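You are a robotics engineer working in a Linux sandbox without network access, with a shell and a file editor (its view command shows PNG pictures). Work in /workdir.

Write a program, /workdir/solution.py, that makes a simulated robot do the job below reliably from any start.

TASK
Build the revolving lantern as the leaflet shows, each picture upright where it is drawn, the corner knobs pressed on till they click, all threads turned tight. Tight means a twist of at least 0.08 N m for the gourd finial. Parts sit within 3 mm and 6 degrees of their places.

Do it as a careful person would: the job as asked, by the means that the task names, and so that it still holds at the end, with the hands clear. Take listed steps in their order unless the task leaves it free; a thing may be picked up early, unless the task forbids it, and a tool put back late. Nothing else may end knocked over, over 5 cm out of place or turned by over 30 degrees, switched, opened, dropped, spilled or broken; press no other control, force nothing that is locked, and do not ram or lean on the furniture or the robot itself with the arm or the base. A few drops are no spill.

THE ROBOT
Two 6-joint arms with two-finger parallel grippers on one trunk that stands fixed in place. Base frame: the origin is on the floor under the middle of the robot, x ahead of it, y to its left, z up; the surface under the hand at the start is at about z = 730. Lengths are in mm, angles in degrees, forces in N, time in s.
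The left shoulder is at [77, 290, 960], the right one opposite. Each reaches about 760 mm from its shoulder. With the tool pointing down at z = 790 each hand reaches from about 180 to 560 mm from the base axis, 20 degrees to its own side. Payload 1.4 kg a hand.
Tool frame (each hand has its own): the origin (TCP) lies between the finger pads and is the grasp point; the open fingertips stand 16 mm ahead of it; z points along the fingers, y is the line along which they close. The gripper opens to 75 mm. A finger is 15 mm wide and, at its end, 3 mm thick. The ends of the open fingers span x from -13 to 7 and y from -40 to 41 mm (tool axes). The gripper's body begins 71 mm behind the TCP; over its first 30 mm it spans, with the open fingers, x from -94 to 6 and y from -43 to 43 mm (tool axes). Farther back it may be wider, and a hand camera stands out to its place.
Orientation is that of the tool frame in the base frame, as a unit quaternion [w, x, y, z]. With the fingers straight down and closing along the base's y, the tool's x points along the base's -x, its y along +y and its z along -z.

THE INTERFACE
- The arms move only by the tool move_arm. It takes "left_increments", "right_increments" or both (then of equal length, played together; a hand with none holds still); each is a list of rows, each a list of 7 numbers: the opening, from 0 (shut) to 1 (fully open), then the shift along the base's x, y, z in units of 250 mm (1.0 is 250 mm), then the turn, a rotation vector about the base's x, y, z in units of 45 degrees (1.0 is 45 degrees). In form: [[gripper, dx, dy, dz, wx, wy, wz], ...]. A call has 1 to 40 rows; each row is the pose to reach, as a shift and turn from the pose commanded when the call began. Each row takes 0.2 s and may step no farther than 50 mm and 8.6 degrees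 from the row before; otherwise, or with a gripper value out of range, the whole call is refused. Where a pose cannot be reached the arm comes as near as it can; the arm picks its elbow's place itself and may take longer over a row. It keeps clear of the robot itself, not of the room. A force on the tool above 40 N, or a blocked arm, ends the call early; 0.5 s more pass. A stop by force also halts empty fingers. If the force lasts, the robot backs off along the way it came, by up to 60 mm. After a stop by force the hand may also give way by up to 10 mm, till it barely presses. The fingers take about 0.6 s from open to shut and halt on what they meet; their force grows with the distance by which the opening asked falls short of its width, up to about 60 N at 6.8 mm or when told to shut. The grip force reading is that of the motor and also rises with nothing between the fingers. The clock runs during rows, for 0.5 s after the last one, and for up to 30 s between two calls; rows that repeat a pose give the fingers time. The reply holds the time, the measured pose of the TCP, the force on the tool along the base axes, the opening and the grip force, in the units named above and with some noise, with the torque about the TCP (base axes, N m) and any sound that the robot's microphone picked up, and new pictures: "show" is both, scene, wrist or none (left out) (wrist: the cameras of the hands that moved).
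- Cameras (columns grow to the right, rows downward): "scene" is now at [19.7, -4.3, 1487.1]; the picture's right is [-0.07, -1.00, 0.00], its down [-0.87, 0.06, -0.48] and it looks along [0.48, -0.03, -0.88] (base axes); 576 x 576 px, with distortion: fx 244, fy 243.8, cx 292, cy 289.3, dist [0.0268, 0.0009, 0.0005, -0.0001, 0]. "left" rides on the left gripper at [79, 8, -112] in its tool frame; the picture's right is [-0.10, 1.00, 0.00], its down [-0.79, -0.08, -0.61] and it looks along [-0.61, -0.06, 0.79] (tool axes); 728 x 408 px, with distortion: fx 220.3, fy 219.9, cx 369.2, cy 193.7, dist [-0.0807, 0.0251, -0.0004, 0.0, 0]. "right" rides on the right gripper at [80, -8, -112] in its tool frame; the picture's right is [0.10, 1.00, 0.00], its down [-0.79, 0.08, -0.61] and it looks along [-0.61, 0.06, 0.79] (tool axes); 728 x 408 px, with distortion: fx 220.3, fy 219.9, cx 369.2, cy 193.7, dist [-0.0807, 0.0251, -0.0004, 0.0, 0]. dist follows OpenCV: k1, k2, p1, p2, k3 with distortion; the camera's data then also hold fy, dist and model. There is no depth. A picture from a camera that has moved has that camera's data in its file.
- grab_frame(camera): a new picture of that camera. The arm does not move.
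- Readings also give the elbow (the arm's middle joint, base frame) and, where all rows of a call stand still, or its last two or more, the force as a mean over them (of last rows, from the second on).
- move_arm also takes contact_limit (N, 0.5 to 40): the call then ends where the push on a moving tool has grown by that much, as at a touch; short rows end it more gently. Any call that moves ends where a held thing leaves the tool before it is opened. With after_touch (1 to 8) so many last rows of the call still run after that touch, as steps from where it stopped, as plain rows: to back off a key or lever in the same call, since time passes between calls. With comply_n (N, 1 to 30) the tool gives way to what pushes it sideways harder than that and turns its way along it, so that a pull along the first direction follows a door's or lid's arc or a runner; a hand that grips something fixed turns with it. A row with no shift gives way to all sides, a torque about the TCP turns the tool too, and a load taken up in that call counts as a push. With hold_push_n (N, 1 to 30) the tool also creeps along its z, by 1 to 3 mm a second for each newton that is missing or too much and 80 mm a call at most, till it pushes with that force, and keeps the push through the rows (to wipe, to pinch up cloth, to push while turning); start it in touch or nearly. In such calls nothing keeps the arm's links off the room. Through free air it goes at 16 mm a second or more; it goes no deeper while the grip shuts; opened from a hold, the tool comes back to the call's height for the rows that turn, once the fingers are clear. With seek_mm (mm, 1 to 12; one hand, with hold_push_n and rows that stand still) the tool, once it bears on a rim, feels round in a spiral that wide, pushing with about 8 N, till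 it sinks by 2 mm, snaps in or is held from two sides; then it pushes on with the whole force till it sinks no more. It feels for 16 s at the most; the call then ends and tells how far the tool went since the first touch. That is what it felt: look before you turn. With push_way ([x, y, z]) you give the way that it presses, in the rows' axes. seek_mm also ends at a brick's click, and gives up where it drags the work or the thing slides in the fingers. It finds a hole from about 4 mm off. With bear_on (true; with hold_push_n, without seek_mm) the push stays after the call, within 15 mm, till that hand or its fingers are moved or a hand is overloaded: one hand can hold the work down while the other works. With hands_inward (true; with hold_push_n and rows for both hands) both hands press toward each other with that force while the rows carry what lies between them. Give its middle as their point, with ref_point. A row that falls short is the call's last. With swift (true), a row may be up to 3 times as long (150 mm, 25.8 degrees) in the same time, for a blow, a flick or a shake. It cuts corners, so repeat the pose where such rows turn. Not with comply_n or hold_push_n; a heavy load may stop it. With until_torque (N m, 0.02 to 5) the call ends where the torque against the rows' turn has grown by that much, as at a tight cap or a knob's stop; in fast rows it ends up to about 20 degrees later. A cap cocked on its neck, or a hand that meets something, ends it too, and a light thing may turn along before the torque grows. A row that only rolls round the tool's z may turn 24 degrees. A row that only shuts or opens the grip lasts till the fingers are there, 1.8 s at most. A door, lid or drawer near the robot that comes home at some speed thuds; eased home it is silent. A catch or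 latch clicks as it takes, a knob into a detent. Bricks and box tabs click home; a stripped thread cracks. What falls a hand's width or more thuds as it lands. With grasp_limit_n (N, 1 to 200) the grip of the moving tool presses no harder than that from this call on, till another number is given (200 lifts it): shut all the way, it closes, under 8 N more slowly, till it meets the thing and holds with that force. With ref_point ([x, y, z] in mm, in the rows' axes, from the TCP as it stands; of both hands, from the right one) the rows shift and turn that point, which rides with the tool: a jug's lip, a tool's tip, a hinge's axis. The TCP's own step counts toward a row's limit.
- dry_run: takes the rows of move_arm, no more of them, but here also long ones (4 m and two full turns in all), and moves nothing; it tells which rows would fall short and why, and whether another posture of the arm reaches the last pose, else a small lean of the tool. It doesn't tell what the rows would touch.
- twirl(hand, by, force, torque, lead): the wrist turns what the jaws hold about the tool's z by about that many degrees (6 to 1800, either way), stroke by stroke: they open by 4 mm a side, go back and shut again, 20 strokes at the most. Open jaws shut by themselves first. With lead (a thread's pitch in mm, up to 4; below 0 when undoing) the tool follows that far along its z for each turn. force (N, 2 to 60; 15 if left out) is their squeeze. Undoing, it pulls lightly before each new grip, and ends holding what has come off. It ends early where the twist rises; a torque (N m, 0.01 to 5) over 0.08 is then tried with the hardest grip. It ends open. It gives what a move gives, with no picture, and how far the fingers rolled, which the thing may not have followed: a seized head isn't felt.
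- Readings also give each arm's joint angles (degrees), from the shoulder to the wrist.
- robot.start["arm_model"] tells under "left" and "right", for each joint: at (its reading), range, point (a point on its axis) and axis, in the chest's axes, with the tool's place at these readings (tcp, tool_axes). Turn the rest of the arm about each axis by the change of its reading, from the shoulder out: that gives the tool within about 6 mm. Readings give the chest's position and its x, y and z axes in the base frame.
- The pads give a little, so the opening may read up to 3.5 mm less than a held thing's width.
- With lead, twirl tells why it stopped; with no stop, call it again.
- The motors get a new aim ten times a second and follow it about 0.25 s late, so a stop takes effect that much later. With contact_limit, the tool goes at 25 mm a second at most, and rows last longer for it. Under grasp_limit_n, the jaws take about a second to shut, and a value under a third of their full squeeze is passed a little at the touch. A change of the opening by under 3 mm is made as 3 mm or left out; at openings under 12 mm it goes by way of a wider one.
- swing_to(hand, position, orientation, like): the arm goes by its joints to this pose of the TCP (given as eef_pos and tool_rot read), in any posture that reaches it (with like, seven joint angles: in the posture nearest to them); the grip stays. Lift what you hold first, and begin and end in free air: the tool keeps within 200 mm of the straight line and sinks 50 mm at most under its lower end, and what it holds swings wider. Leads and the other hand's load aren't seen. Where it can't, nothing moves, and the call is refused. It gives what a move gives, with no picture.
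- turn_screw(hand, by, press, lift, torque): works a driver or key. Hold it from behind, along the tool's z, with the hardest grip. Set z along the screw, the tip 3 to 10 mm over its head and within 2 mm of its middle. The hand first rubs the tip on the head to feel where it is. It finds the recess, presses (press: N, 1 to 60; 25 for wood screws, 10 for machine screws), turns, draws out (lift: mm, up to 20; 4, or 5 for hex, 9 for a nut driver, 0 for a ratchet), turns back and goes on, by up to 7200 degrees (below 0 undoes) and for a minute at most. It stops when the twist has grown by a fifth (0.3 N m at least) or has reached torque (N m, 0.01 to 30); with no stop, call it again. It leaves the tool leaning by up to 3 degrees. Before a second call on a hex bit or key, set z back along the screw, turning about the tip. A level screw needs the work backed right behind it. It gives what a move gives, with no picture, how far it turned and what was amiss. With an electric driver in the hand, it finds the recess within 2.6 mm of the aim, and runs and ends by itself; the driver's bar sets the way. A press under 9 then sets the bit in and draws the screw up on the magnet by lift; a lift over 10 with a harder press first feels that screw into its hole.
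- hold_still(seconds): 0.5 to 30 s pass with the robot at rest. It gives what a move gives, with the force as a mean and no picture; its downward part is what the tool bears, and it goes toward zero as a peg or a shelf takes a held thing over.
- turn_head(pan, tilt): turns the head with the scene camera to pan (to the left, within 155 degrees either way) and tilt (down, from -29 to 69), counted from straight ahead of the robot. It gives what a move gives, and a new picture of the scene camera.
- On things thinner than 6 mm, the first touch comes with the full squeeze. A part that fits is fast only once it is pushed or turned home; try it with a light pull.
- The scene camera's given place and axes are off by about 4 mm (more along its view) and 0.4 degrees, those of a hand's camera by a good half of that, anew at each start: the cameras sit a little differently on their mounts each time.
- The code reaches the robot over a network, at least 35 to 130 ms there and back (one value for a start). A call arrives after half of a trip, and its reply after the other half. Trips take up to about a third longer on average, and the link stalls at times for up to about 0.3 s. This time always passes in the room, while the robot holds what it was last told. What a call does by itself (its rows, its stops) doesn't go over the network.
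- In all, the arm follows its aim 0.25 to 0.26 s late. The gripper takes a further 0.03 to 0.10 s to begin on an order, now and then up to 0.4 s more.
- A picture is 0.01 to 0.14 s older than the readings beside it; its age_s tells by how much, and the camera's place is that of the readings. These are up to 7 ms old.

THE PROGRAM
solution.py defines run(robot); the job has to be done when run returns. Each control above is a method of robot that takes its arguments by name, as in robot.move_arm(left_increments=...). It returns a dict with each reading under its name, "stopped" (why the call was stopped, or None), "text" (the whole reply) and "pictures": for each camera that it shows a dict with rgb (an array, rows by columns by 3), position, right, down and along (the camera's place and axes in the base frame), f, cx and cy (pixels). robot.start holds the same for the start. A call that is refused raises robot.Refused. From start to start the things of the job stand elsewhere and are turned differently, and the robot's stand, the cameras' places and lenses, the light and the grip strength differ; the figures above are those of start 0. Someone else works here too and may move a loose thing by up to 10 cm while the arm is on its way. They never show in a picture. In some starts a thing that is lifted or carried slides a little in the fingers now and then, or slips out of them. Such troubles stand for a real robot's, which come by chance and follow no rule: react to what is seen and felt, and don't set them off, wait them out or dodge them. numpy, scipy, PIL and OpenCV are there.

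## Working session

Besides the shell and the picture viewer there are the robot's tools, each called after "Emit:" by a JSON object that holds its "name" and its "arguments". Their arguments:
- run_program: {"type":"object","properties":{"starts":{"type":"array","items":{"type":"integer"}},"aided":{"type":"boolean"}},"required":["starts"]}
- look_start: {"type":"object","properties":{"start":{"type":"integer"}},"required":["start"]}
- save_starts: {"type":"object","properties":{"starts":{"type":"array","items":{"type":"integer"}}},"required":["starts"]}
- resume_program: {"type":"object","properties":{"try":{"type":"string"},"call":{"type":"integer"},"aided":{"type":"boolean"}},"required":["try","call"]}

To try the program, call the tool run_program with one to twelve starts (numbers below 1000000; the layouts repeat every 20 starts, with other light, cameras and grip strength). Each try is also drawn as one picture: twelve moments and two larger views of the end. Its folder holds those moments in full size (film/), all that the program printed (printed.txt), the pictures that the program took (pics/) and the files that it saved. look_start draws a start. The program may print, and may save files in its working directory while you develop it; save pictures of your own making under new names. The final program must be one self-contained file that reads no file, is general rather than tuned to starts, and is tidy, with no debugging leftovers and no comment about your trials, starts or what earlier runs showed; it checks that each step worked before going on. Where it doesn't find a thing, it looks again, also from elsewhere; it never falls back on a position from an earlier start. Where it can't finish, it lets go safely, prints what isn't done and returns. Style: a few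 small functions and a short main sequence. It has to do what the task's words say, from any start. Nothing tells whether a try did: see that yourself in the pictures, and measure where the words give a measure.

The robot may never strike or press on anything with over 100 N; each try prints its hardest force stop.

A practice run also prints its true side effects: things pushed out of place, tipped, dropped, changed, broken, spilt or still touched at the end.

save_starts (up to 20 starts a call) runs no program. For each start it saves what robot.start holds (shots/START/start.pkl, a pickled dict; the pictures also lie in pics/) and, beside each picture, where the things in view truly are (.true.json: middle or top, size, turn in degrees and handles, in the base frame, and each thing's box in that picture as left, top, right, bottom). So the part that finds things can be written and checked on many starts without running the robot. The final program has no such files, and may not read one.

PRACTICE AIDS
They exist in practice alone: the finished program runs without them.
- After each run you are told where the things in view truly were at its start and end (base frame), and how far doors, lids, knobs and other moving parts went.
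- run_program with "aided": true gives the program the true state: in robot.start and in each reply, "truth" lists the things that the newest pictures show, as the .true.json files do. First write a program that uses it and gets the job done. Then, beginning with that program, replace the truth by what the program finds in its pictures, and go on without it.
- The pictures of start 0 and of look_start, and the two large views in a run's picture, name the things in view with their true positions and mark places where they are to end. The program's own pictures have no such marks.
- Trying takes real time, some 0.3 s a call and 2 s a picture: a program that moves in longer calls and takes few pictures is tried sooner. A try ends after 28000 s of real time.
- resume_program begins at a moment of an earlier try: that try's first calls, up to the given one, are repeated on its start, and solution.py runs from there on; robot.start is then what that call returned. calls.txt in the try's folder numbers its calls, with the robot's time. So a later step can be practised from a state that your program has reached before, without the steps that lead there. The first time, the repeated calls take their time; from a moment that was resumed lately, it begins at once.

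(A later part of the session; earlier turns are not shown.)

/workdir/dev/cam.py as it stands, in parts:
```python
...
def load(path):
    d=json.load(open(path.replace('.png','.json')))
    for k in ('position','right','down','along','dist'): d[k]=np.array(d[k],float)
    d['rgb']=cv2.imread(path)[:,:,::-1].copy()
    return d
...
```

```bash
cd /workdir/dev/src; cat a_geom.py b_see.py c_parts.py d_arm.py
```

```text
import itertools

import cv2
import numpy as np
from scipy.spatial import ConvexHull
from scipy.spatial.transform import Rotation


# ---------------------------------------------------------------- poses (4 x 4, mm and degrees)

def pose(place=(0, 0, 0), turn=(0, 0, 0)):
    """A pose from a position and a rotation vector."""
    out = np.eye(4)
    out[:3, :3] = cv2.Rodrigues(np.radians(np.array(turn, float)))[0]
    out[:3, 3] = place
    return out


def at(x=0., y=0., z=0., yaw=0.):
    return pose((x, y, z), (0, 0, yaw))


def inv(frame):
    out = np.eye(4)
    out[:3, :3] = frame[:3, :3].T
    out[:3, 3] = -frame[:3, 3] @ frame[:3, :3]
    return out


def carry(frame, points):
    return np.asarray(points, float) @ frame[:3, :3].T + frame[:3, 3]


def turn_of(frame):
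    return Rotation.from_matrix(frame[:3, :3]).as_rotvec(degrees=True)


def yaw_of(frame):
    return np.degrees(np.arctan2(frame[1, 0], frame[0, 0]))


def wrap(angle, period=360):
    return (angle + period / 2) % period - period / 2


def norm(vectors):
    return np.linalg.norm(vectors, axis=-1)


def unit(vectors):
    return vectors / (norm(vectors)[..., None] + 1e-12)


# ---------------------------------------------------------------- solids

class Piece:
    """A convex solid."""

    def __init__(self, corners):
        self.corners = np.array(corners, float)
        self.planes = np.unique(ConvexHull(self.corners).equations.round(6), axis=0)

    def outline(self, eye):
        """The closed chain of corners that bounds the solid as seen from eye."""
        rays = self.corners - eye
        ahead = unit(unit(rays).mean(0))
        across = unit(np.cross(ahead, (.36, .48, .8)))
        flat = rays @ np.c_[across, np.cross(ahead, across)] / np.maximum(rays @ ahead, 1e-3)[:, None]
        return self.corners[cv2.convexHull(flat.astype('f4'), returnPoints=False, clockwise=True)[:, 0]]

    def blocks(self, eye, points, reach):
        """Whether the sight lines to the points, taken reach times as long, pass through it."""
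        start = self.planes[:, :3] @ eye + self.planes[:, 3]
        slope = (points - eye) @ self.planes[:, :3].T
        slope[np.abs(slope) < 1e-9] = 1e-9
        cross = -start / slope
        enter = np.where(slope < 0, cross, 0).max(1)
        return enter < np.where(slope > 0, cross, reach).min(1).clip(max=reach)

    def gap(self, points):
        return (points @ self.planes[:, :3].T + self.planes[:, 3]).max(-1)


def ring(radius, z, x=0., y=0., count=32):
    angle = np.arange(count) * 2 * np.pi / count
    return np.c_[x + radius * np.cos(angle), y + radius * np.sin(angle), np.full(count, z)]


def oblong(half_x, half_y, z, x=0., y=0.):
    return np.array([(x + a * half_x, y + b * half_y, z) for a, b in ((1, 1), (-1, 1), (-1, -1), (1, -1))], float)


def turned(*profile, count=32):
    """A solid of revolution from (radius, z) pairs."""
    return Piece(np.vstack([ring(radius, z, count=count) for radius, z in profile]))


def block(half_x, half_y, low, high, x=0., y=0.):
    return Piece(np.vstack([oblong(half_x, half_y, z, x, y) for z in (low, high)]))


# ---------------------------------------------------------------- pictures

def soft(value, low, high):
    return np.clip((value - low) / (high - low), 0, 1)


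def red(rgb):
    r, g, b = np.moveaxis(rgb, -1, 0)
    return soft((r + b - 2 * g) / (r + g + b + 60), .01, .14) * soft((r - g) / (r + g + 40), .02, .12)


def lacquer(rgb):
    """Red paint in the light, against other colours and against the dark of a hole or a side."""
    return red(rgb) * soft(rgb[..., 0], 25, 130)


def yellow(rgb):
    r, g, b = np.moveaxis(rgb, -1, 0)
    return soft((np.minimum(r, g) - b) / (g + b + 30), .02, .18)


def gold(rgb):
    r, g, b = np.moveaxis(rgb, -1, 0)
    return soft((np.minimum(r, g) - b) / (g + b + 30), .1, .5)


def bright(rgb):
    return np.log(rgb.sum(-1) + 30)


class Picture:
    """One picture with its lens; points are given in the camera's frame."""

    def __init__(self, data):
        self.rgb = np.asarray(data['rgb'], 'f4')
        self.focal = np.array([data['f'], data.get('fy', data['f'])])
        self.middle = np.array([data['cx'], data['cy']])
        self.dist = np.array(data.get('dist', np.zeros(5)), float)
        self.size = np.array(self.rgb.shape[1::-1])
        self.eye = pose(data['position'])
        self.eye[:3, :3] = Rotation.from_matrix(np.c_[data['right'], data['down'], data['along']]).as_matrix()

    def pixels(self, points):
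        flat = points[..., :2] / np.maximum(points[..., 2:], 1.)
        x, y = np.moveaxis(flat, -1, 0)
        r2 = x * x + y * y
        k1, k2, p1, p2, _ = self.dist
        skew = np.stack([2 * p1 * x * y + p2 * (r2 + 2 * x * x), p1 * (r2 + 2 * y * y) + 2 * p2 * x * y], -1)
        return (flat * (1 + k1 * r2 + k2 * r2 * r2)[..., None] + skew) * self.focal + self.middle

    def rays(self, pixels):
        lens = np.array([[self.focal[0], 0, self.middle[0]], [0, self.focal[1], self.middle[1]], [0, 0, 1]])
        flat = cv2.undistortPointsIter(np.array(pixels, float).reshape(-1, 1, 2), lens, self.dist, None, None,
                                       (cv2.TERM_CRITERIA_COUNT, 30, 0))[:, 0]
        return np.c_[flat, np.ones(len(flat))]

    def shows(self, pixels, margin=3):
        return ((pixels > margin) & (pixels < self.size - 1 - margin)).all(-1)

    def colours(self, pixels):
        grid = np.clip(pixels, -9, 2000).astype('f4').reshape(len(pixels), -1, 2)
        found = cv2.remap(self.rgb, grid, None, cv2.INTER_LINEAR, borderMode=cv2.BORDER_REPLICATE)
        return found.reshape(*pixels.shape[:-1], 3)

    def edges(self, pixels, outward, tint, width):
        """How far outward each pixel's edge lies, where the tint falls off, and how clear it is."""
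        steps = np.arange(-width - 1.5, width + 1.6, .5)
        level = tint(self.colours(pixels[:, None] + outward[:, None] * steps[:, None]))
        fall = level[:, :-6] + level[:, 1:-5] + level[:, 2:-4] - level[:, 4:-2] - level[:, 5:-1] - level[:, 6:]
        best = (fall * (1 - .3 * (steps[3:-3] / width) ** 2)).argmax(1)
        shift, clear = steps[3:-3][best], fall[np.arange(len(best)), best] / 3
        near = np.arange(-2, 2.1, .5)
        for _ in range(2):
            rgb = self.colours(pixels[:, None] + outward[:, None] * (shift[:, None] + near)[..., None])
            contrast = rgb[:, 0] - rgb[:, -1]
            share = ((rgb - rgb[:, -1:]) * contrast[:, None]).sum(-1) / (contrast ** 2).sum(-1).clip(1)[:, None]
            shift = shift + np.clip(share.clip(0, 1).sum(1) * .5 - 2.25, -.75, .75)
        return shift, soft(clear, .1, .4) * soft(norm(contrast), 8, 30)


class Shape:
    """A part as convex pieces with a tint, and as marks: flat loops (tint inside if counterclockwise from above)."""

    def __init__(self, pieces, tint, marks=(), traced=None):
        self.pieces, self.tint, self.marks = pieces, tint, marks
        self.traced = pieces if traced is None else pieces[:traced]

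    def samples(self, picture, frame, covers=(), spacing=3.):
        """Visible points on its edges, their directions and tints; frame and covers are in the camera's frame."""
        eye = inv(frame)[:3, 3]
        loops = [(piece.outline(eye), self.tint, piece) for piece in self.traced]
        loops += [(loop, tint, None) for loop, tint in self.marks]
        points, ways, tints = [], [], []
        for loop, tint, own in loops:
            sides = np.roll(loop, -1, 0) - loop
            sight = loop + sides / 2 - eye
            length = norm(np.cross(sides, unit(sight))) / norm(sight) * picture.focal[0]
            ends = np.r_[0, np.cumsum(length)]
            count = int(np.clip(ends[-1] / spacing, 10, 240))
            along = (np.arange(count) + .5) * ends[-1] / count
            side = np.searchsorted(ends, along) - 1
            point = loop[side] + sides[side] * ((along - ends[side]) / length[side])[:, None]
            way = unit(sides[side])
            outside = point + unit(np.cross(point - eye, way)) * -.004 * norm(point - eye)[:, None]
            seen = np.ones(count, bool)
            for piece in self.pieces:
                if piece is not own:
                    seen &= ~(piece.blocks(eye, outside, 9.) if own else piece.blocks(eye, point, .995))
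            points.append(point[seen])
            ways.append(way[seen])
            tints += [tint] * seen.sum()
        points, ways, tints = np.vstack(points), np.vstack(ways), np.array(tints, object)
        ahead = carry(frame, points)
        seen = picture.shows(picture.pixels(ahead)) & (ahead[:, 2] > 10)
        seen &= ~hidden(ahead, covers)
        return points[seen], ways[seen], tints[seen]


def hidden(points, covers, margin=.008):
    """Which points (camera frame) lie behind, or within an angle of, the covers: (shape, frame) pairs."""
    out = np.zeros(len(points), bool)
    nudges = margin * np.array([(1, 0, 0), (-1, 0, 0), (0, 1, 0), (0, -1, 0)])
    spread = (points + nudges[:, None] * points[:, 2:]).reshape(-1, 3)
    for shape, frame in covers:
        back = inv(frame)
        local = carry(back, spread)
        for piece in shape.pieces:
            out |= piece.blocks(back[:3, 3], local, .995).reshape(4, -1).any(0)
    return out


def normals(picture, frame, points, ways):
    pixels = picture.pixels(carry(frame, points))
    way = unit(picture.pixels(carry(frame, points + .1 * ways)) - pixels)
    return pixels, np.c_[-way[:, 1], way[:, 0]]


def fit(picture, targets, spread, start=None, widths=(6, 3, 2, 1.5)):
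    """Fits unknowns of covariance spread so that the shapes' edges meet those in the picture.

    targets are (shape, place, covers); place(unknowns) is the shape's frame in the camera's.
    Returns the unknowns, their covariance and the share of the edges that was found.
    """
    prior = np.linalg.inv(spread)
    x = np.zeros(len(spread)) if start is None else np.array(start, float)
    information, share = prior, 0.
    sets = [shape.samples(picture, place(x), covers) for shape, place, covers in targets]
    if sum(len(points) for points, _, _ in sets) < 8:
        return x, spread, 0.
    sets = [(place, *found) for (_, place, _), found in zip(targets, sets) if len(found[0])]
    tints = np.concatenate([found[3] for found in sets])

    def seen(values):
        return np.vstack([picture.pixels(carry(place(values), points)) for place, points, _, _ in sets])

    for width in widths:
        pixels, outward = map(np.vstack, zip(*[normals(picture, place(x), p, w) for place, p, w, _ in sets]))
        shift, weight = np.zeros(len(pixels)), np.zeros(len(pixels))
        for tint in set(tints):
            these = tints == tint
            shift[these], weight[these] = picture.edges(pixels[these], outward[these], tint, width)
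        slopes = np.array([((seen(x + step) - pixels) * outward).sum(1) for step in .01 * np.eye(len(x))]).T / .01
        step = np.zeros(len(x))
        for scale in np.geomspace(width / 2, width / 5, 4):
            trust = weight / (1 + ((shift - slopes @ step) / scale) ** 2) / max(scale, .6) ** 2
            information = prior + slopes.T @ (slopes * trust[:, None])
            step = np.linalg.solve(information, slopes.T @ (trust * shift) - prior @ x)
        x = x + step
        share = np.mean((np.abs(shift - slopes @ step) < .8) & (weight > .25))
    return x, np.linalg.inv(information), share


def search(picture, shape, frames, covers=(), reach=2.5):
    """How well the shape matches the picture in each of many frames near to the first."""
    points, ways, tints = shape.samples(picture, frames[0], covers, spacing=6.)
    if not len(points):
        return np.zeros(len(frames))
    turns, places = frames[:, :3, :3].transpose(0, 2, 1), frames[:, None, :3, 3]
    pixels = picture.pixels(points @ turns + places)
    way = unit(picture.pixels((points + .1 * ways) @ turns + places) - pixels)
    outward = np.stack([-way[..., 1], way[..., 0]], -1) * reach
    score = np.zeros(len(frames))
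    for tint in set(tints):
        these = tints == tint
        level = cv2.GaussianBlur(tint(picture.rgb).astype('f4'), (0, 0), reach / 2)
        inner, outer = (cv2.remap(level, (pixels[:, these] + side * outward[:, these]).clip(-9, 2000).astype('f4'),
                                  None, cv2.INTER_LINEAR, borderMode=cv2.BORDER_REPLICATE) for side in (-1, 1))
        score += ((inner - outer).clip(-.3, .6) * picture.shows(pixels[:, these])).sum(1)
    return score / len(points)


# ---------------------------------------------------------------- the parts, each in its own frame with z up

TABLE, TRAY, DECK = 730., 736., 754.
CORNERS = ((60, 60), (-60, 60), (-60, -60), (60, -60))
WELLS = ((33, 0), (-33, 0))

BASE = Shape([block(75, 75, -14, 0)], red, traced=0, marks=[
    (loop, lacquer) for loop in [oblong(75, 75, 0), ring(4.05, 0)[::-1]]
    + [oblong(5.1, 5.1, 0, *corner)[::-1] for corner in CORNERS] + [ring(19.6, 0, *well)[::-1] for well in WELLS]])


# ---------------------------------------------------------------- the arms

JOINTS = [0, 1, 3, 4, 5, 6]
DOWN = pose(turn=(0, 180, 0))
OPENING = 75.
BACKLASH = np.array([.18, .08, .05, .03, .1, .06])
FRICTION = np.array([.42, 1.4, .95, .55, .6, .6])
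PLAY = np.array([.08, .1, .1, .12, .1, .1])


class Trouble(Exception):
    """A step that did not work."""


class Arm:
    """One arm. Its joints' true angles differ from the readings by offsets that are learnt from pictures."""

    def __init__(self, robot, side):
        self.robot, self.side = robot, side
        model, chest = robot.start['arm_model'][side], np.array(robot.start['chest position'])
        self.zero, self.limits = np.array(model['at'])[JOINTS], np.array(model['range'], float)[JOINTS]
        self.limits += (3, -3)
        self.limits[2, 0] = 22
        self.pivots, self.axes = np.array(model['point'])[JOINTS] + chest, unit(np.array(model['axis'])[JOINTS])
        self.rest = pose(model['tcp'] + chest)
        self.rest[:3, :3] = Rotation.from_matrix(np.transpose(model['tool_axes'])).as_matrix()
        self.mount = inv(self.rest) @ Picture(robot.start['pictures'][side]).eye
        self.read, self.sent, self.slack = self.zero.copy(), self.zero.copy(), np.zeros(6)
        self.lead = np.array([-FRICTION, FRICTION])
        self.opening = self.width = robot.start[side + '_gripper_width']
        self.reply = robot.start
        # joint offsets, shift and turn of the camera on its mount, passing play of the joints
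        self.errors = np.zeros(18)
        self.spread = np.diag(np.r_[1, .8, .8, 2, 2, 3, 2, 2, 2, .2, .2, .2, PLAY] ** 2)

    def chain(self, angles):
        """The tool's pose at these angles, and how it moves for each degree of each joint."""
        frame, pivots, axes = np.eye(4), np.zeros((6, 3)), np.zeros((6, 3))
        for j, change in enumerate(angles - self.zero):
            pivots[j], axes[j] = carry(frame, self.pivots[j]), frame[:3, :3] @ self.axes[j]
            swing = pose(turn=self.axes[j] * change)
            swing[:3, 3] = self.pivots[j] - swing[:3, :3] @ self.pivots[j]
            frame = frame @ swing
        frame = frame @ self.rest
        return frame, np.c_[np.radians(np.cross(axes, frame[:3, 3] - pivots)), axes].T

    def offsets(self, errors=None):
        errors = self.errors if errors is None else errors
        return errors[:6] + errors[12:18] - self.slack

    def tool(self, errors=None):
        return self.chain(self.read + self.offsets(errors))[0]

    def lens(self, errors=None):
        """The camera's pose in the tool's frame."""
        errors = self.errors if errors is None else errors
        return pose(errors[6:9]) @ self.mount @ pose(turn=errors[9:12])

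    def eye(self, errors=None):
        return self.tool(errors) @ self.lens(errors)

    def solve(self, goal, angles=None):
        """The readings at which the tool truly is at goal, and by how much they miss it."""
        if angles is None:
            way = goal[:2, 3] - self.pivots[0, :2]
            heading = np.degrees(np.arctan2(way[1], way[0]))
            roll = wrap(heading - yaw_of(goal @ pose(turn=(0, 180, 0))))
            angles = np.array([heading * self.axes[0, 2], 30, 80, 50, 90, np.clip(roll, -110, 110) * self.axes[0, 2]])
        weights, offsets = np.array([1, 1, 1, 4, 4, 4]), self.offsets()
        for _ in range(25):
            frame, slopes = self.chain(angles + offsets)
            miss = np.r_[goal[:3, 3] - frame[:3, 3], turn_of(goal @ inv(frame))] * weights
            if norm(miss) < .03:
                break
            slopes = slopes * weights[:, None]
            step = slopes.T @ np.linalg.solve(slopes @ slopes.T + .01 * np.eye(6), miss)
            angles = np.clip(angles + step * min(1, 25 / np.abs(step).max()), *self.limits.T)
        return angles, norm(miss)

    def note(self, reply):
        """Takes in a reply; the TCP's reading refines the rounded joint angles."""
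        angles = np.array(reply[self.side + '_joint angles'])[JOINTS]
        frame, slopes = self.chain(angles)
        slopes = slopes[:3]
        miss = reply[self.side + '_eef_pos'] - frame[:3, 3]
        angles = angles + slopes.T @ np.linalg.solve(slopes @ slopes.T + 6 * np.eye(3), miss)
        self.slack = np.clip(self.slack + angles - self.read, -BACKLASH, BACKLASH)
        self.read, self.reply, self.width = angles, reply, reply[self.side + '_gripper_width']

    def send(self, path, still=3, **options):
        """Plays a list of commanded joint angles, a row each."""
        path = [np.clip(angles, *(self.limits + (-2.5, 2.5)).T) for angles in path]
        rows, last = [], self.sent
        for angles in path:
            before, after = self.chain(last)[0], self.chain(angles)[0]
            count = int(max(norm(after[:3, 3] - before[:3, 3]) / 42, norm(turn_of(after @ inv(before))) / 7.5)) + 1
            rows += list(np.linspace(last, angles, count + 1)[1:])
            last = angles
        rows += [last] * still
        while rows:
            start, now, rows = self.chain(self.sent)[0], rows[:20], rows[20:]
            frames = [self.chain(angles)[0] for angles in now]
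            steps = [[float(self.opening / OPENING), *((frame[:3, 3] - start[:3, 3]) / 250).tolist(),
                      *(turn_of(frame @ inv(start)) / 45).tolist()] for frame in frames]
            self.note(self.robot.move_arm(**{self.side + '_increments': steps}, **options))
            self.sent = now[-1]
            if self.reply['stopped']:
                self.sent = self.read.copy()
                raise Trouble(f'{self.side} arm stopped: {self.reply["stopped"]}')

    def follow(self, path, free=True, still=3, **options):
        """Leads the joints' readings along path, each pushed just far enough ahead to beat its friction."""
        path = np.array([self.read, *path])
        moves = np.diff(path, axis=0)
        ways = np.zeros_like(moves)
        for i in range(len(moves)):
            ahead = path[min(i + 3, len(moves))] - path[i]
            ways[i] = np.where(np.abs(ahead) > .03, np.sign(ahead), ways[i - 1])
        leads = self.lead.mean(0) + ways * (self.lead[1] - self.lead[0]) / 2
        self.send(path[1:] + leads, still, **options)
        if free:
            moved = (self.read - path[max(0, len(path) - 6)]) * ways[-1] > .12
            short = (path[-1] - self.read) * ways[-1] > .06
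            change = np.clip(path[-1] - self.read, -1, 1) * np.where(moved, .6, short * .8)
            self.lead[0] += change * np.where(ways[-1] < 0, 1, .15)
            self.lead[1] += change * np.where(ways[-1] > 0, 1, .15)

    def line(self, goal, step):
        """Joint readings along the straight line from where the tool is to goal."""
        start, angles, path = self.tool(), self.read, []
        shift, turn = goal[:3, 3] - start[:3, 3], turn_of(goal @ inv(start))
        count = int(max(norm(shift), norm(turn) * 5) / step) + 1
        for share in np.arange(1, count + 1) / count:
            frame = pose(turn=turn * share) @ start
            frame[:3, 3] = start[:3, 3] + shift * share
            angles, miss = self.solve(frame, angles)
            path.append(angles)
        if miss > 3:
            raise Trouble(f'{self.side} arm cannot reach {goal[:3, 3].round()}')
        return path

    def move(self, goal, step=15., **options):
        """Goes straight to goal, slowing down at the end."""
        path = self.line(goal, step)
        last = path[-2] if len(path) > 1 else self.read
        self.follow(path[:-1] + [last + (path[-1] - last) * share for share in (.5, .8, 1)], **options)

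    def swing(self, angles):
        """Goes by the joints."""
        count = int(np.abs((angles - self.read) / (4, 4, 5, 6, 6, 7)).max()) + 4
        shares = (1 - np.cos(np.linspace(0, np.pi, int(count * 1.2))[1:])) / 2
        self.follow([self.read + (angles - self.read) * share for share in shares])

    def trim(self, goal, point=(0, 0, 0), within=.35, tries=4):
        """Brings a point of the tool over its place at goal, with the joints that can make small steps."""
        target = carry(goal, point)
        for _ in range(tries):
            frame, slopes = self.chain(self.read + self.offsets())
            miss = np.r_[target - carry(frame, point), turn_of(goal @ inv(frame))]
            if norm(miss[:2]) < within and abs(miss[2]) < 2 and norm(miss[3:]) < 1.2:
                break
            slopes[:3] += np.radians(np.cross(slopes[3:].T, frame[:3, :3] @ point)).T
            weights = np.array([1, 1, .15, .3, .3, .5])
            used = np.ones(6, bool) if abs(miss[2]) > 2 or norm(miss[3:]) > 1.2 else np.array([1, 0, 0, 1, 1, 1], bool)
            slopes = slopes[:, used] * weights[:, None]
            step = np.zeros(6)
            step[used] = np.linalg.solve(slopes.T @ slopes + np.diag(np.array([9, .2, .2, .1, .1, .1])[used]),
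                                         slopes.T @ (miss * weights))
            step += np.where(np.abs(step) > .04, np.sign(step) * BACKLASH - self.slack, -step)
            self.follow([self.read + step], still=4)

    def grip(self, width, **options):
        self.opening = width
        self.send([self.sent], still=6, **options)
        return self.width

    def photo(self):
        reply = self.robot.grab_frame(camera=self.side)
        if self.side + '_joint angles' in reply:
            self.note(reply)
        return Picture(reply['pictures'][self.side])
```

```bash
cd /workdir/dev; cat viz.py mont.py x1.py; cat ../tab.py; ls ../runs/*/ | head -80
```

```text
import cv2,numpy as np,json
def loadpic(path):
    d=json.load(open(path.replace('.png','.json')));d['rgb']=cv2.imread(path)[:,:,::-1].copy();return d
def overlay(S,pic,items,sc=3,size=None,pad=12,text='',edges=True):
    """items: (shape,frame,covers)"""
    U=[];M=[]
    for sh,fr,cov in items:
        P,W,T=sh.samples(pic,fr,cov)
        if not len(P): continue
        u,n=S.normals(pic,fr,P,W);U.append(u)
        for t in set(T):
            k=T==t;d,w=pic.edges(u[k],n[k],t,1.5);M+=[(a,b,c) for a,b,c in zip(u[k],d,w)]
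    if not U: U=[np.array([[0,0],pic.size])]
    U=np.vstack(U);lo=np.maximum(U.min(0)-pad,0).astype(int);hi=np.minimum(U.max(0)+pad,pic.size).astype(int)
    if size: sc=min(size[0]/(hi[0]-lo[0]),size[1]/(hi[1]-lo[1]))
    im=np.ascontiguousarray(pic.rgb[lo[1]:hi[1],lo[0]:hi[0],::-1].clip(0,255).astype('u1'))
    im=cv2.resize(im,None,fx=sc,fy=sc,interpolation=cv2.INTER_CUBIC)
    for u,d,w in M:
        c=(255,0,255) if w<.25 else (0,255,0) if abs(d)<.4 else (255,255,0) if d<0 else (0,255,255)
        p=((u-lo+.5)*sc-.5);cv2.circle(im,(int(p[0]*16),int(p[1]*16)),16,c,-1,cv2.LINE_AA,4)
    if pic.size[0]!=pic.size[1]: im=cv2.rotate(im,cv2.ROTATE_180)
    if size:
        o=np.zeros((size[1]+1,size[0]+1,3),'u1');o[:im.shape[0],:im.shape[1]]=im;im=o
    cv2.putText(im,text,(2,12),0,.42,(0,0,0),3);cv2.putText(im,text,(2,12),0,.42,(255,255,255),1)
    return im
def sheet(ims,cols,out='/tmp/a.png'):
    H=max(i.shape[0] for i in ims);W=max(i.shape[1] for i in ims);rows=-(-len(ims)//cols)
    o=np.zeros((H*rows,W*min(cols,len(ims)),3),np.uint8)
    for k,i in enumerate(ims): o[k//cols*H:k//cols*H+i.shape[0],k%cols*W:k%cols*W+i.shape[1]]=i
    cv2.imwrite(out,o)
def module(*parts):
    import types,glob,os
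    m=types.ModuleType('S');d=os.path.dirname(os.path.abspath(__file__))
    src=''.join(open(f).read() for f in sorted(glob.glob(d+'/src/*.py')) if not parts or os.path.basename(f)[0] in parts[0])
    open('/tmp/S_mod.py','w').write(src);exec(compile(src,'/tmp/S_mod.py','exec'),m.__dict__);return m
#!/usr/bin/env python3
"""mont.py out cols scale file[:x,y,w,h] ...   (hand pictures are turned by 180 deg; crops refer to the turned picture)"""
import sys,cv2,numpy as np,os
def mont(out,cols,sc,items):
    t=[]
    for it in items:
        f,_,c=it.partition(':');im=cv2.imread(f)
        if im is None: print('missing',f);continue
        if ('_left' in f or '_right' in f) and im.shape[:2]==(408,728): im=cv2.rotate(im,cv2.ROTATE_180)
        if c: x,y,w,h=map(int,c.split(','));im=im[y:y+h,x:x+w]
        im=cv2.resize(im,None,fx=sc,fy=sc,interpolation=cv2.INTER_CUBIC if sc>1 else cv2.INTER_AREA)
        cv2.putText(im,os.path.basename(f)[:-4],(2,12),0,.45,(0,255,255),1);t.append(im)
    H=max(i.shape[0] for i in t);W=max(i.shape[1] for i in t);rows=-(-len(t)//cols)
    o=np.zeros((H*rows,W*min(cols,len(t)),3),np.uint8)
    for k,i in enumerate(t): o[k//cols*H:k//cols*H+i.shape[0],k%cols*W:k%cols*W+i.shape[1]]=i
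    cv2.imwrite(out,o)
if __name__=='__main__': mont(sys.argv[1],int(sys.argv[2]),float(sys.argv[3]),sys.argv[4:])
def run(robot):
    rng=np.random.default_rng(0)
    T={t['name']:t for t in robot.start['truth']};B=T['lantern base']
    L,R=Arm(robot,'left'),Arm(robot,'right')
    for a in (L,R): a.swing(np.array([-35,5,85,80,90,-20.]))
    r=robot.grab_frame(camera='left');log(list(r.keys()))
    base=at(*B['centre'][:2],DECK,B['yaw']);a=R
    def sight():
        pic=a.photo();f=inv(a.eye())@base
        return pic
    a.swing(a.solve(at(base[0,3]-30,base[1,3]-30,950,20)@DOWN)[0])
    for k in range(14):
        yaw=rng.uniform(-40,80);pitch=rng.choice([0,30])
        g=at(base[0,3]+rng.uniform(-50,10),base[1,3]+rng.uniform(-50,20),rng.uniform(830,900),yaw)@pose(turn=(0,-pitch,0))@DOWN
        def err(): t=a.tool();return np.r_[t[:3,3]-g[:3,3],turn_of(t@inv(g))]
        a.move(at(z=30)@g,25);a.move(g,8);log('move',err(),a.lead.ravel())
        for i in range(3): a.trim(g,tries=1);log('  trim',err())
        g=at(*rng.uniform(-2,2,2))@g
        for i in range(3): a.trim(g,tries=1);log('  shift',err())
        for i in range(4):
            g=at(z=-4)@a.tool();a.move(g,2);log('     down',err())
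    # the fingers, and the other hand seen from the side
    for w in (75,55,38,18,8,0):
        a.grip(w);a.photo();log(w,a.width)
    a.grip(30)
    a.move(at(330,-60,960,0)@DOWN,25)
    L.swing(L.solve(at(330,200,1000,0)@DOWN)[0])
    L.move(at(330,90,930,-70)@pose(turn=(0,-25,0))@DOWN,25);L.photo()
    a.move(at(330,-60,930,-50)@DOWN,25);L.photo()
    a.move(at(330,-60,930,20)@DOWN,25);L.photo()
    a.grip(0);L.photo()
import json,glob,pickle
for s in range(20):
    seen={}
    for c in ['scene','left','right']:
        for t in json.load(open(f'shots/{s}/pics/000_{c}.true.json'))['things']:
            seen[(t['name'],tuple(t['centre']))]=t
    d=pickle.load(open(f'shots/{s}/start.pkl','rb'))
    print('==',s,d['left_eef_pos'],d['right_eef_pos'],d['chest position'],d['head pan, tilt'])
    print('; '.join(f"{k[0].split()[-2][:4]}.{k[0].split()[-1][:4]} {[int(x) for x in k[1]]} {int(t['yaw'])}/{t['tilt']}" for k,t in sorted(seen.items())))
../runs/002_start1/:
pics

../runs/003_start0/:
calls.txt
film
film.png
pics
printed.txt
solution.py

../runs/004_start0/:
calls.txt
film
film.png
pics
printed.txt
solution.py

../runs/005_start0/:
calls.txt
film
film.png
log.pkl
pics
printed.txt
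solution.py

../runs/005_start1/:
calls.txt
film
film.png
log.pkl
pics
printed.txt
solution.py

../runs/005_start2/:
calls.txt
film
film.png
log.pkl
pics
printed.txt
solution.py

../runs/006_start0/:
pics
printed.txt
solution.py

../runs/006_start1/:
pics
printed.txt
solution.py

../runs/006_start19/:
calls.txt
film
film.png
log.pkl
pics
printed.txt
solution.py

../runs/007_start0/:
calls.txt
film
film.png
log.txt
pics
printed.txt
solution.py
```

View /workdir/start0/pics/000_scene.png

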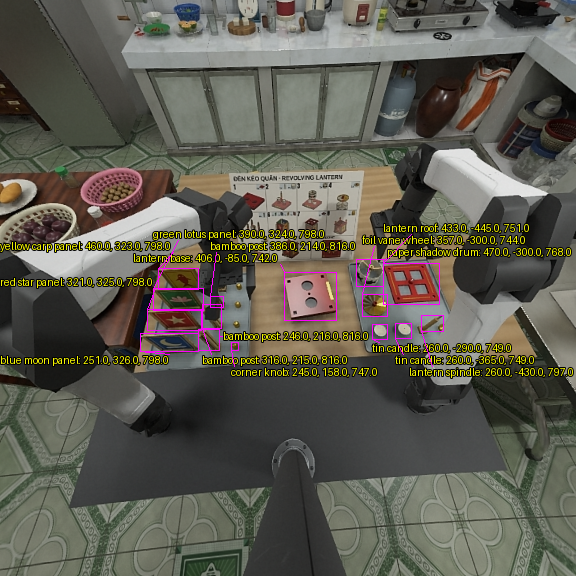

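```bash
cd /workdir; ls runs/004_start0/pics/*.png | xargs -n1 basename | tr '\n' ' '; echo; cat runs/004_start0/solution.py | tail -60; cat shots/0/pics/000_scene.true.json | python3 -c "
import json,sys
d=json.load(sys.stdin);print(d.keys())
for t in d['things']: print(t)"
```

```text
000_left.png 000_right.png 000_scene.png 003_left.png 004_left.png 008_left.png 009_left.png 015_left.png 016_left.png 018_left.png 022_right.png 023_right.png 027_right.png 028_right.png 029_right.png 033_right.png 035_right.png 037_right.png 040_right.png 
    def go(s,p=None,R=None,g=None,step=40,hold=0,**kw):
        p=s.p if p is None else np.array(p,float);R=s.R if R is None else R;g=s.g if g is None else g
        d=p-s.p;w=rv(R@s.R.T)
        n=int(max(1,np.ceil(np.linalg.norm(d)/step),np.ceil(np.linalg.norm(w)/8)))
        rows=[[min(1,g),*(d*(i/n)/250),*(w*(i/n)/45)] for i in range(1,n+1)]
        rows+=[rows[-1]]*hold
        rows=[[float(x) for x in r] for r in rows]
        s.last=s.r.move_arm(**{s.n+'_increments':rows},**kw)
        s.p,s.R,s.g=p,R,g
        L=s.last
        print(s.n,'t',L['t'],'cmd',np.round(p,1),'err',np.round(s.mp-p,1),np.round(rv(s.mR@R.T),1),'F',L[s.n+'_ft_force'],'T',L[s.n+'_ft_torque'],'w',L[s.n+'_gripper_width'],L[s.n+'_gripper_force'],'q',L[s.n+'_joint angles'],L['stopped'])
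        return s.last
def run(robot):
    L=Arm(robot,'left');R=Arm(robot,'right')
    ks={n:Kin(robot.start,n) for n in('left','right')}
    def go(a,p,Rm,**kw):
        q,e=ks[a.n].ik(np.array(p,float),Rm,np.array(a.last[a.n+'_joint angles'])[IDX])
        if e>1: print('UNREACH',p,e);return
        a.go(p,Rm,**kw)
    def look(a,p,Rm): go(a,p,Rm,hold=2,show='wrist')
    # left: posts
    go(L,[400,150,980],DOWN)
    go(L,[500,213,950],ry(-15)@DOWN)
    look(L,[530,213,930],ry(-15)@DOWN)
    look(L,[540,213,880],ry(-10)@DOWN)
    go(L,[500,213,960],ry(-15)@DOWN)
    go(L,[350,100,980],DOWN)
    look(L,[350,100,800],DOWN)
    look(L,[280,110,790],DOWN)
    go(L,[350,80,950],DOWN)
    go(L,[350,140,950],rz(60)@ry(-30)@DOWN)
    look(L,[350,170,880],rz(80)@ry(-40)@DOWN)
    look(L,[350,170,830],rz(80)@ry(-40)@DOWN) if 0 else None
    go(L,[350,170,950],rz(80)@ry(-20)@DOWN)
    look(L,[350,330,920],rz(90)@DOWN)
    look(L,[350,330,900],rz(0)@DOWN)
    look(L,[230,330,900],rz(0)@DOWN)
    go(L,[300,450,1000],DOWN)
    # right
    go(R,[400,-85,950],DOWN)
    look(R,[440,-85,850],DOWN)
    look(R,[440,-85,795],DOWN)
    go(R,[400,-85,900],DOWN)
    go(R,[470,-300,900],DOWN)
    look(R,[490,-300,840],DOWN)
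    look(R,[400,-300,830],DOWN)
    look(R,[370,-300,790],DOWN)
    go(R,[400,-300,880],DOWN)
    go(R,[400,-445,880],DOWN)
    look(R,[460,-445,810],DOWN)
    go(R,[400,-445,900],DOWN)
    look(R,[330,-450,890],DOWN)
    look(R,[330,-450,830],DOWN)
    go(R,[330,-450,920],DOWN)
    go(R,[330,-320,920],DOWN)
    look(R,[290,-320,800],DOWN)
    go(R,[330,-320,950],DOWN)
    go(R,[300,-380,950],rz(-70)@ry(-30)@DOWN)
    look(R,[320,-440,830],rz(-70)@ry(-30)@DOWN) if 0 else None
    go(R,[350,-300,1000],DOWN)
dict_keys(['time_s', 'things'])
{'name': 'lantern base', 'centre': [406.0, -85.0, 742.0], 'size': [150.0, 150.0, 24.0], 'yaw': 6.0, 'tilt': 0, 'foot_top_z': [730.0, 754.0], 'box': [284, 272, 336, 320]}
{'name': 'bamboo post', 'centre': [246.0, 216.0, 816.0], 'size': [18.0, 18.0, 160.0], 'yaw': -91.0, 'tilt': 0, 'foot_top_z': [736.0, 896.0], 'box': [198, 329, 219, 350]}
{'name': 'bamboo post', 'centre': [316.0, 215.0, 816.0], 'size': [18.0, 18.0, 160.0], 'yaw': -91.0, 'tilt': 0, 'foot_top_z': [736.0, 896.0], 'box': [202, 304, 221, 328]}
{'name': 'bamboo post', 'centre': [386.0, 214.0, 816.0], 'size': [18.0, 18.0, 160.0], 'yaw': -91.0, 'tilt': 0, 'foot_top_z': [736.0, 896.0], 'box': [210, 296, 223, 307]}
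{'name': 'bamboo post', 'centre': [456.0, 213.0, 816.0], 'size': [18.0, 18.0, 160.0], 'yaw': -91.0, 'tilt': 0, 'foot_top_z': [736.0, 896.0]}
{'name': 'red star panel', 'centre': [321.0, 325.0, 798.0], 'size': [109.0, 3.0, 124.0], 'yaw': -91.0, 'tilt': 3, 'foot_top_z': [736.0, 860.0], 'box': [147, 309, 201, 330]}
{'name': 'yellow carp panel', 'centre': [460.0, 323.0, 798.0], 'size': [109.0, 3.0, 124.0], 'yaw': -91.0, 'tilt': 2, 'foot_top_z': [736.0, 860.0], 'box': [158, 268, 198, 289]}
{'name': 'blue moon panel', 'centre': [251.0, 326.0, 798.0], 'size': [109.0, 3.0, 124.0], 'yaw': -91.0, 'tilt': 3, 'foot_top_z': [736.0, 860.0], 'box': [140, 333, 198, 351]}
{'name': 'green lotus panel', 'centre': [390.0, 324.0, 798.0], 'size': [109.0, 3.0, 124.0], 'yaw': -91.0, 'tilt': 3, 'foot_top_z': [736.0, 860.0], 'box': [153, 288, 203, 310]}
{'name': 'tin candle', 'centre': [260.0, -290.0, 749.0], 'size': [38.0, 38.0, 26.0], 'yaw': -90.0, 'tilt': 0, 'foot_top_z': [736.0, 762.0], 'box': [372, 324, 387, 339]}
{'name': 'tin candle', 'centre': [260.0, -365.0, 749.0], 'size': [38.0, 38.0, 26.0], 'yaw': -90.0, 'tilt': 0, 'foot_top_z': [736.0, 762.0], 'box': [395, 323, 411, 338]}
{'name': 'lantern spindle', 'centre': [260.0, -430.0, 797.0], 'size': [12.0, 12.0, 122.0], 'yaw': -90.0, 'tilt': 0, 'foot_top_z': [736.0, 858.0], 'box': [421, 315, 443, 331]}
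{'name': 'paper shadow drum', 'centre': [470.0, -300.0, 768.0], 'size': [81.0, 81.0, 64.0], 'yaw': -90.0, 'tilt': 0, 'foot_top_z': [736.0, 800.0], 'box': [356, 259, 383, 286]}
{'name': 'foil vane wheel', 'centre': [357.0, -300.0, 744.0], 'size': [80.0, 80.0, 17.0], 'yaw': -90.0, 'tilt': 0, 'foot_top_z': [736.0, 753.0], 'box': [362, 294, 387, 316]}
{'name': 'lantern roof', 'centre': [433.0, -445.0, 751.0], 'size': [150.0, 150.0, 30.0], 'yaw': -90.0, 'tilt': 0, 'foot_top_z': [736.0, 766.0], 'box': [383, 263, 439, 304]}
{'name': 'corner knob', 'centre': [245.0, 158.0, 747.0], 'size': [18.0, 18.0, 23.0], 'yaw': -91.0, 'tilt': 0, 'foot_top_z': [736.0, 759.0], 'box': [231, 342, 238, 350]}
```

```bash
cd /workdir/runs/004_start0/pics; python3 ../../../dev/mont.py /tmp/a.png 2 1 003_left.png 004_left.png 008_left.png 009_left.png 015_left.png 016_left.png; python3 ../../../dev/mont.py /tmp/b.png 2 1 027_right.png 028_right.png 029_right.png 033_right.png 037_right.png 040_right.png
```

```text
(no output)
```

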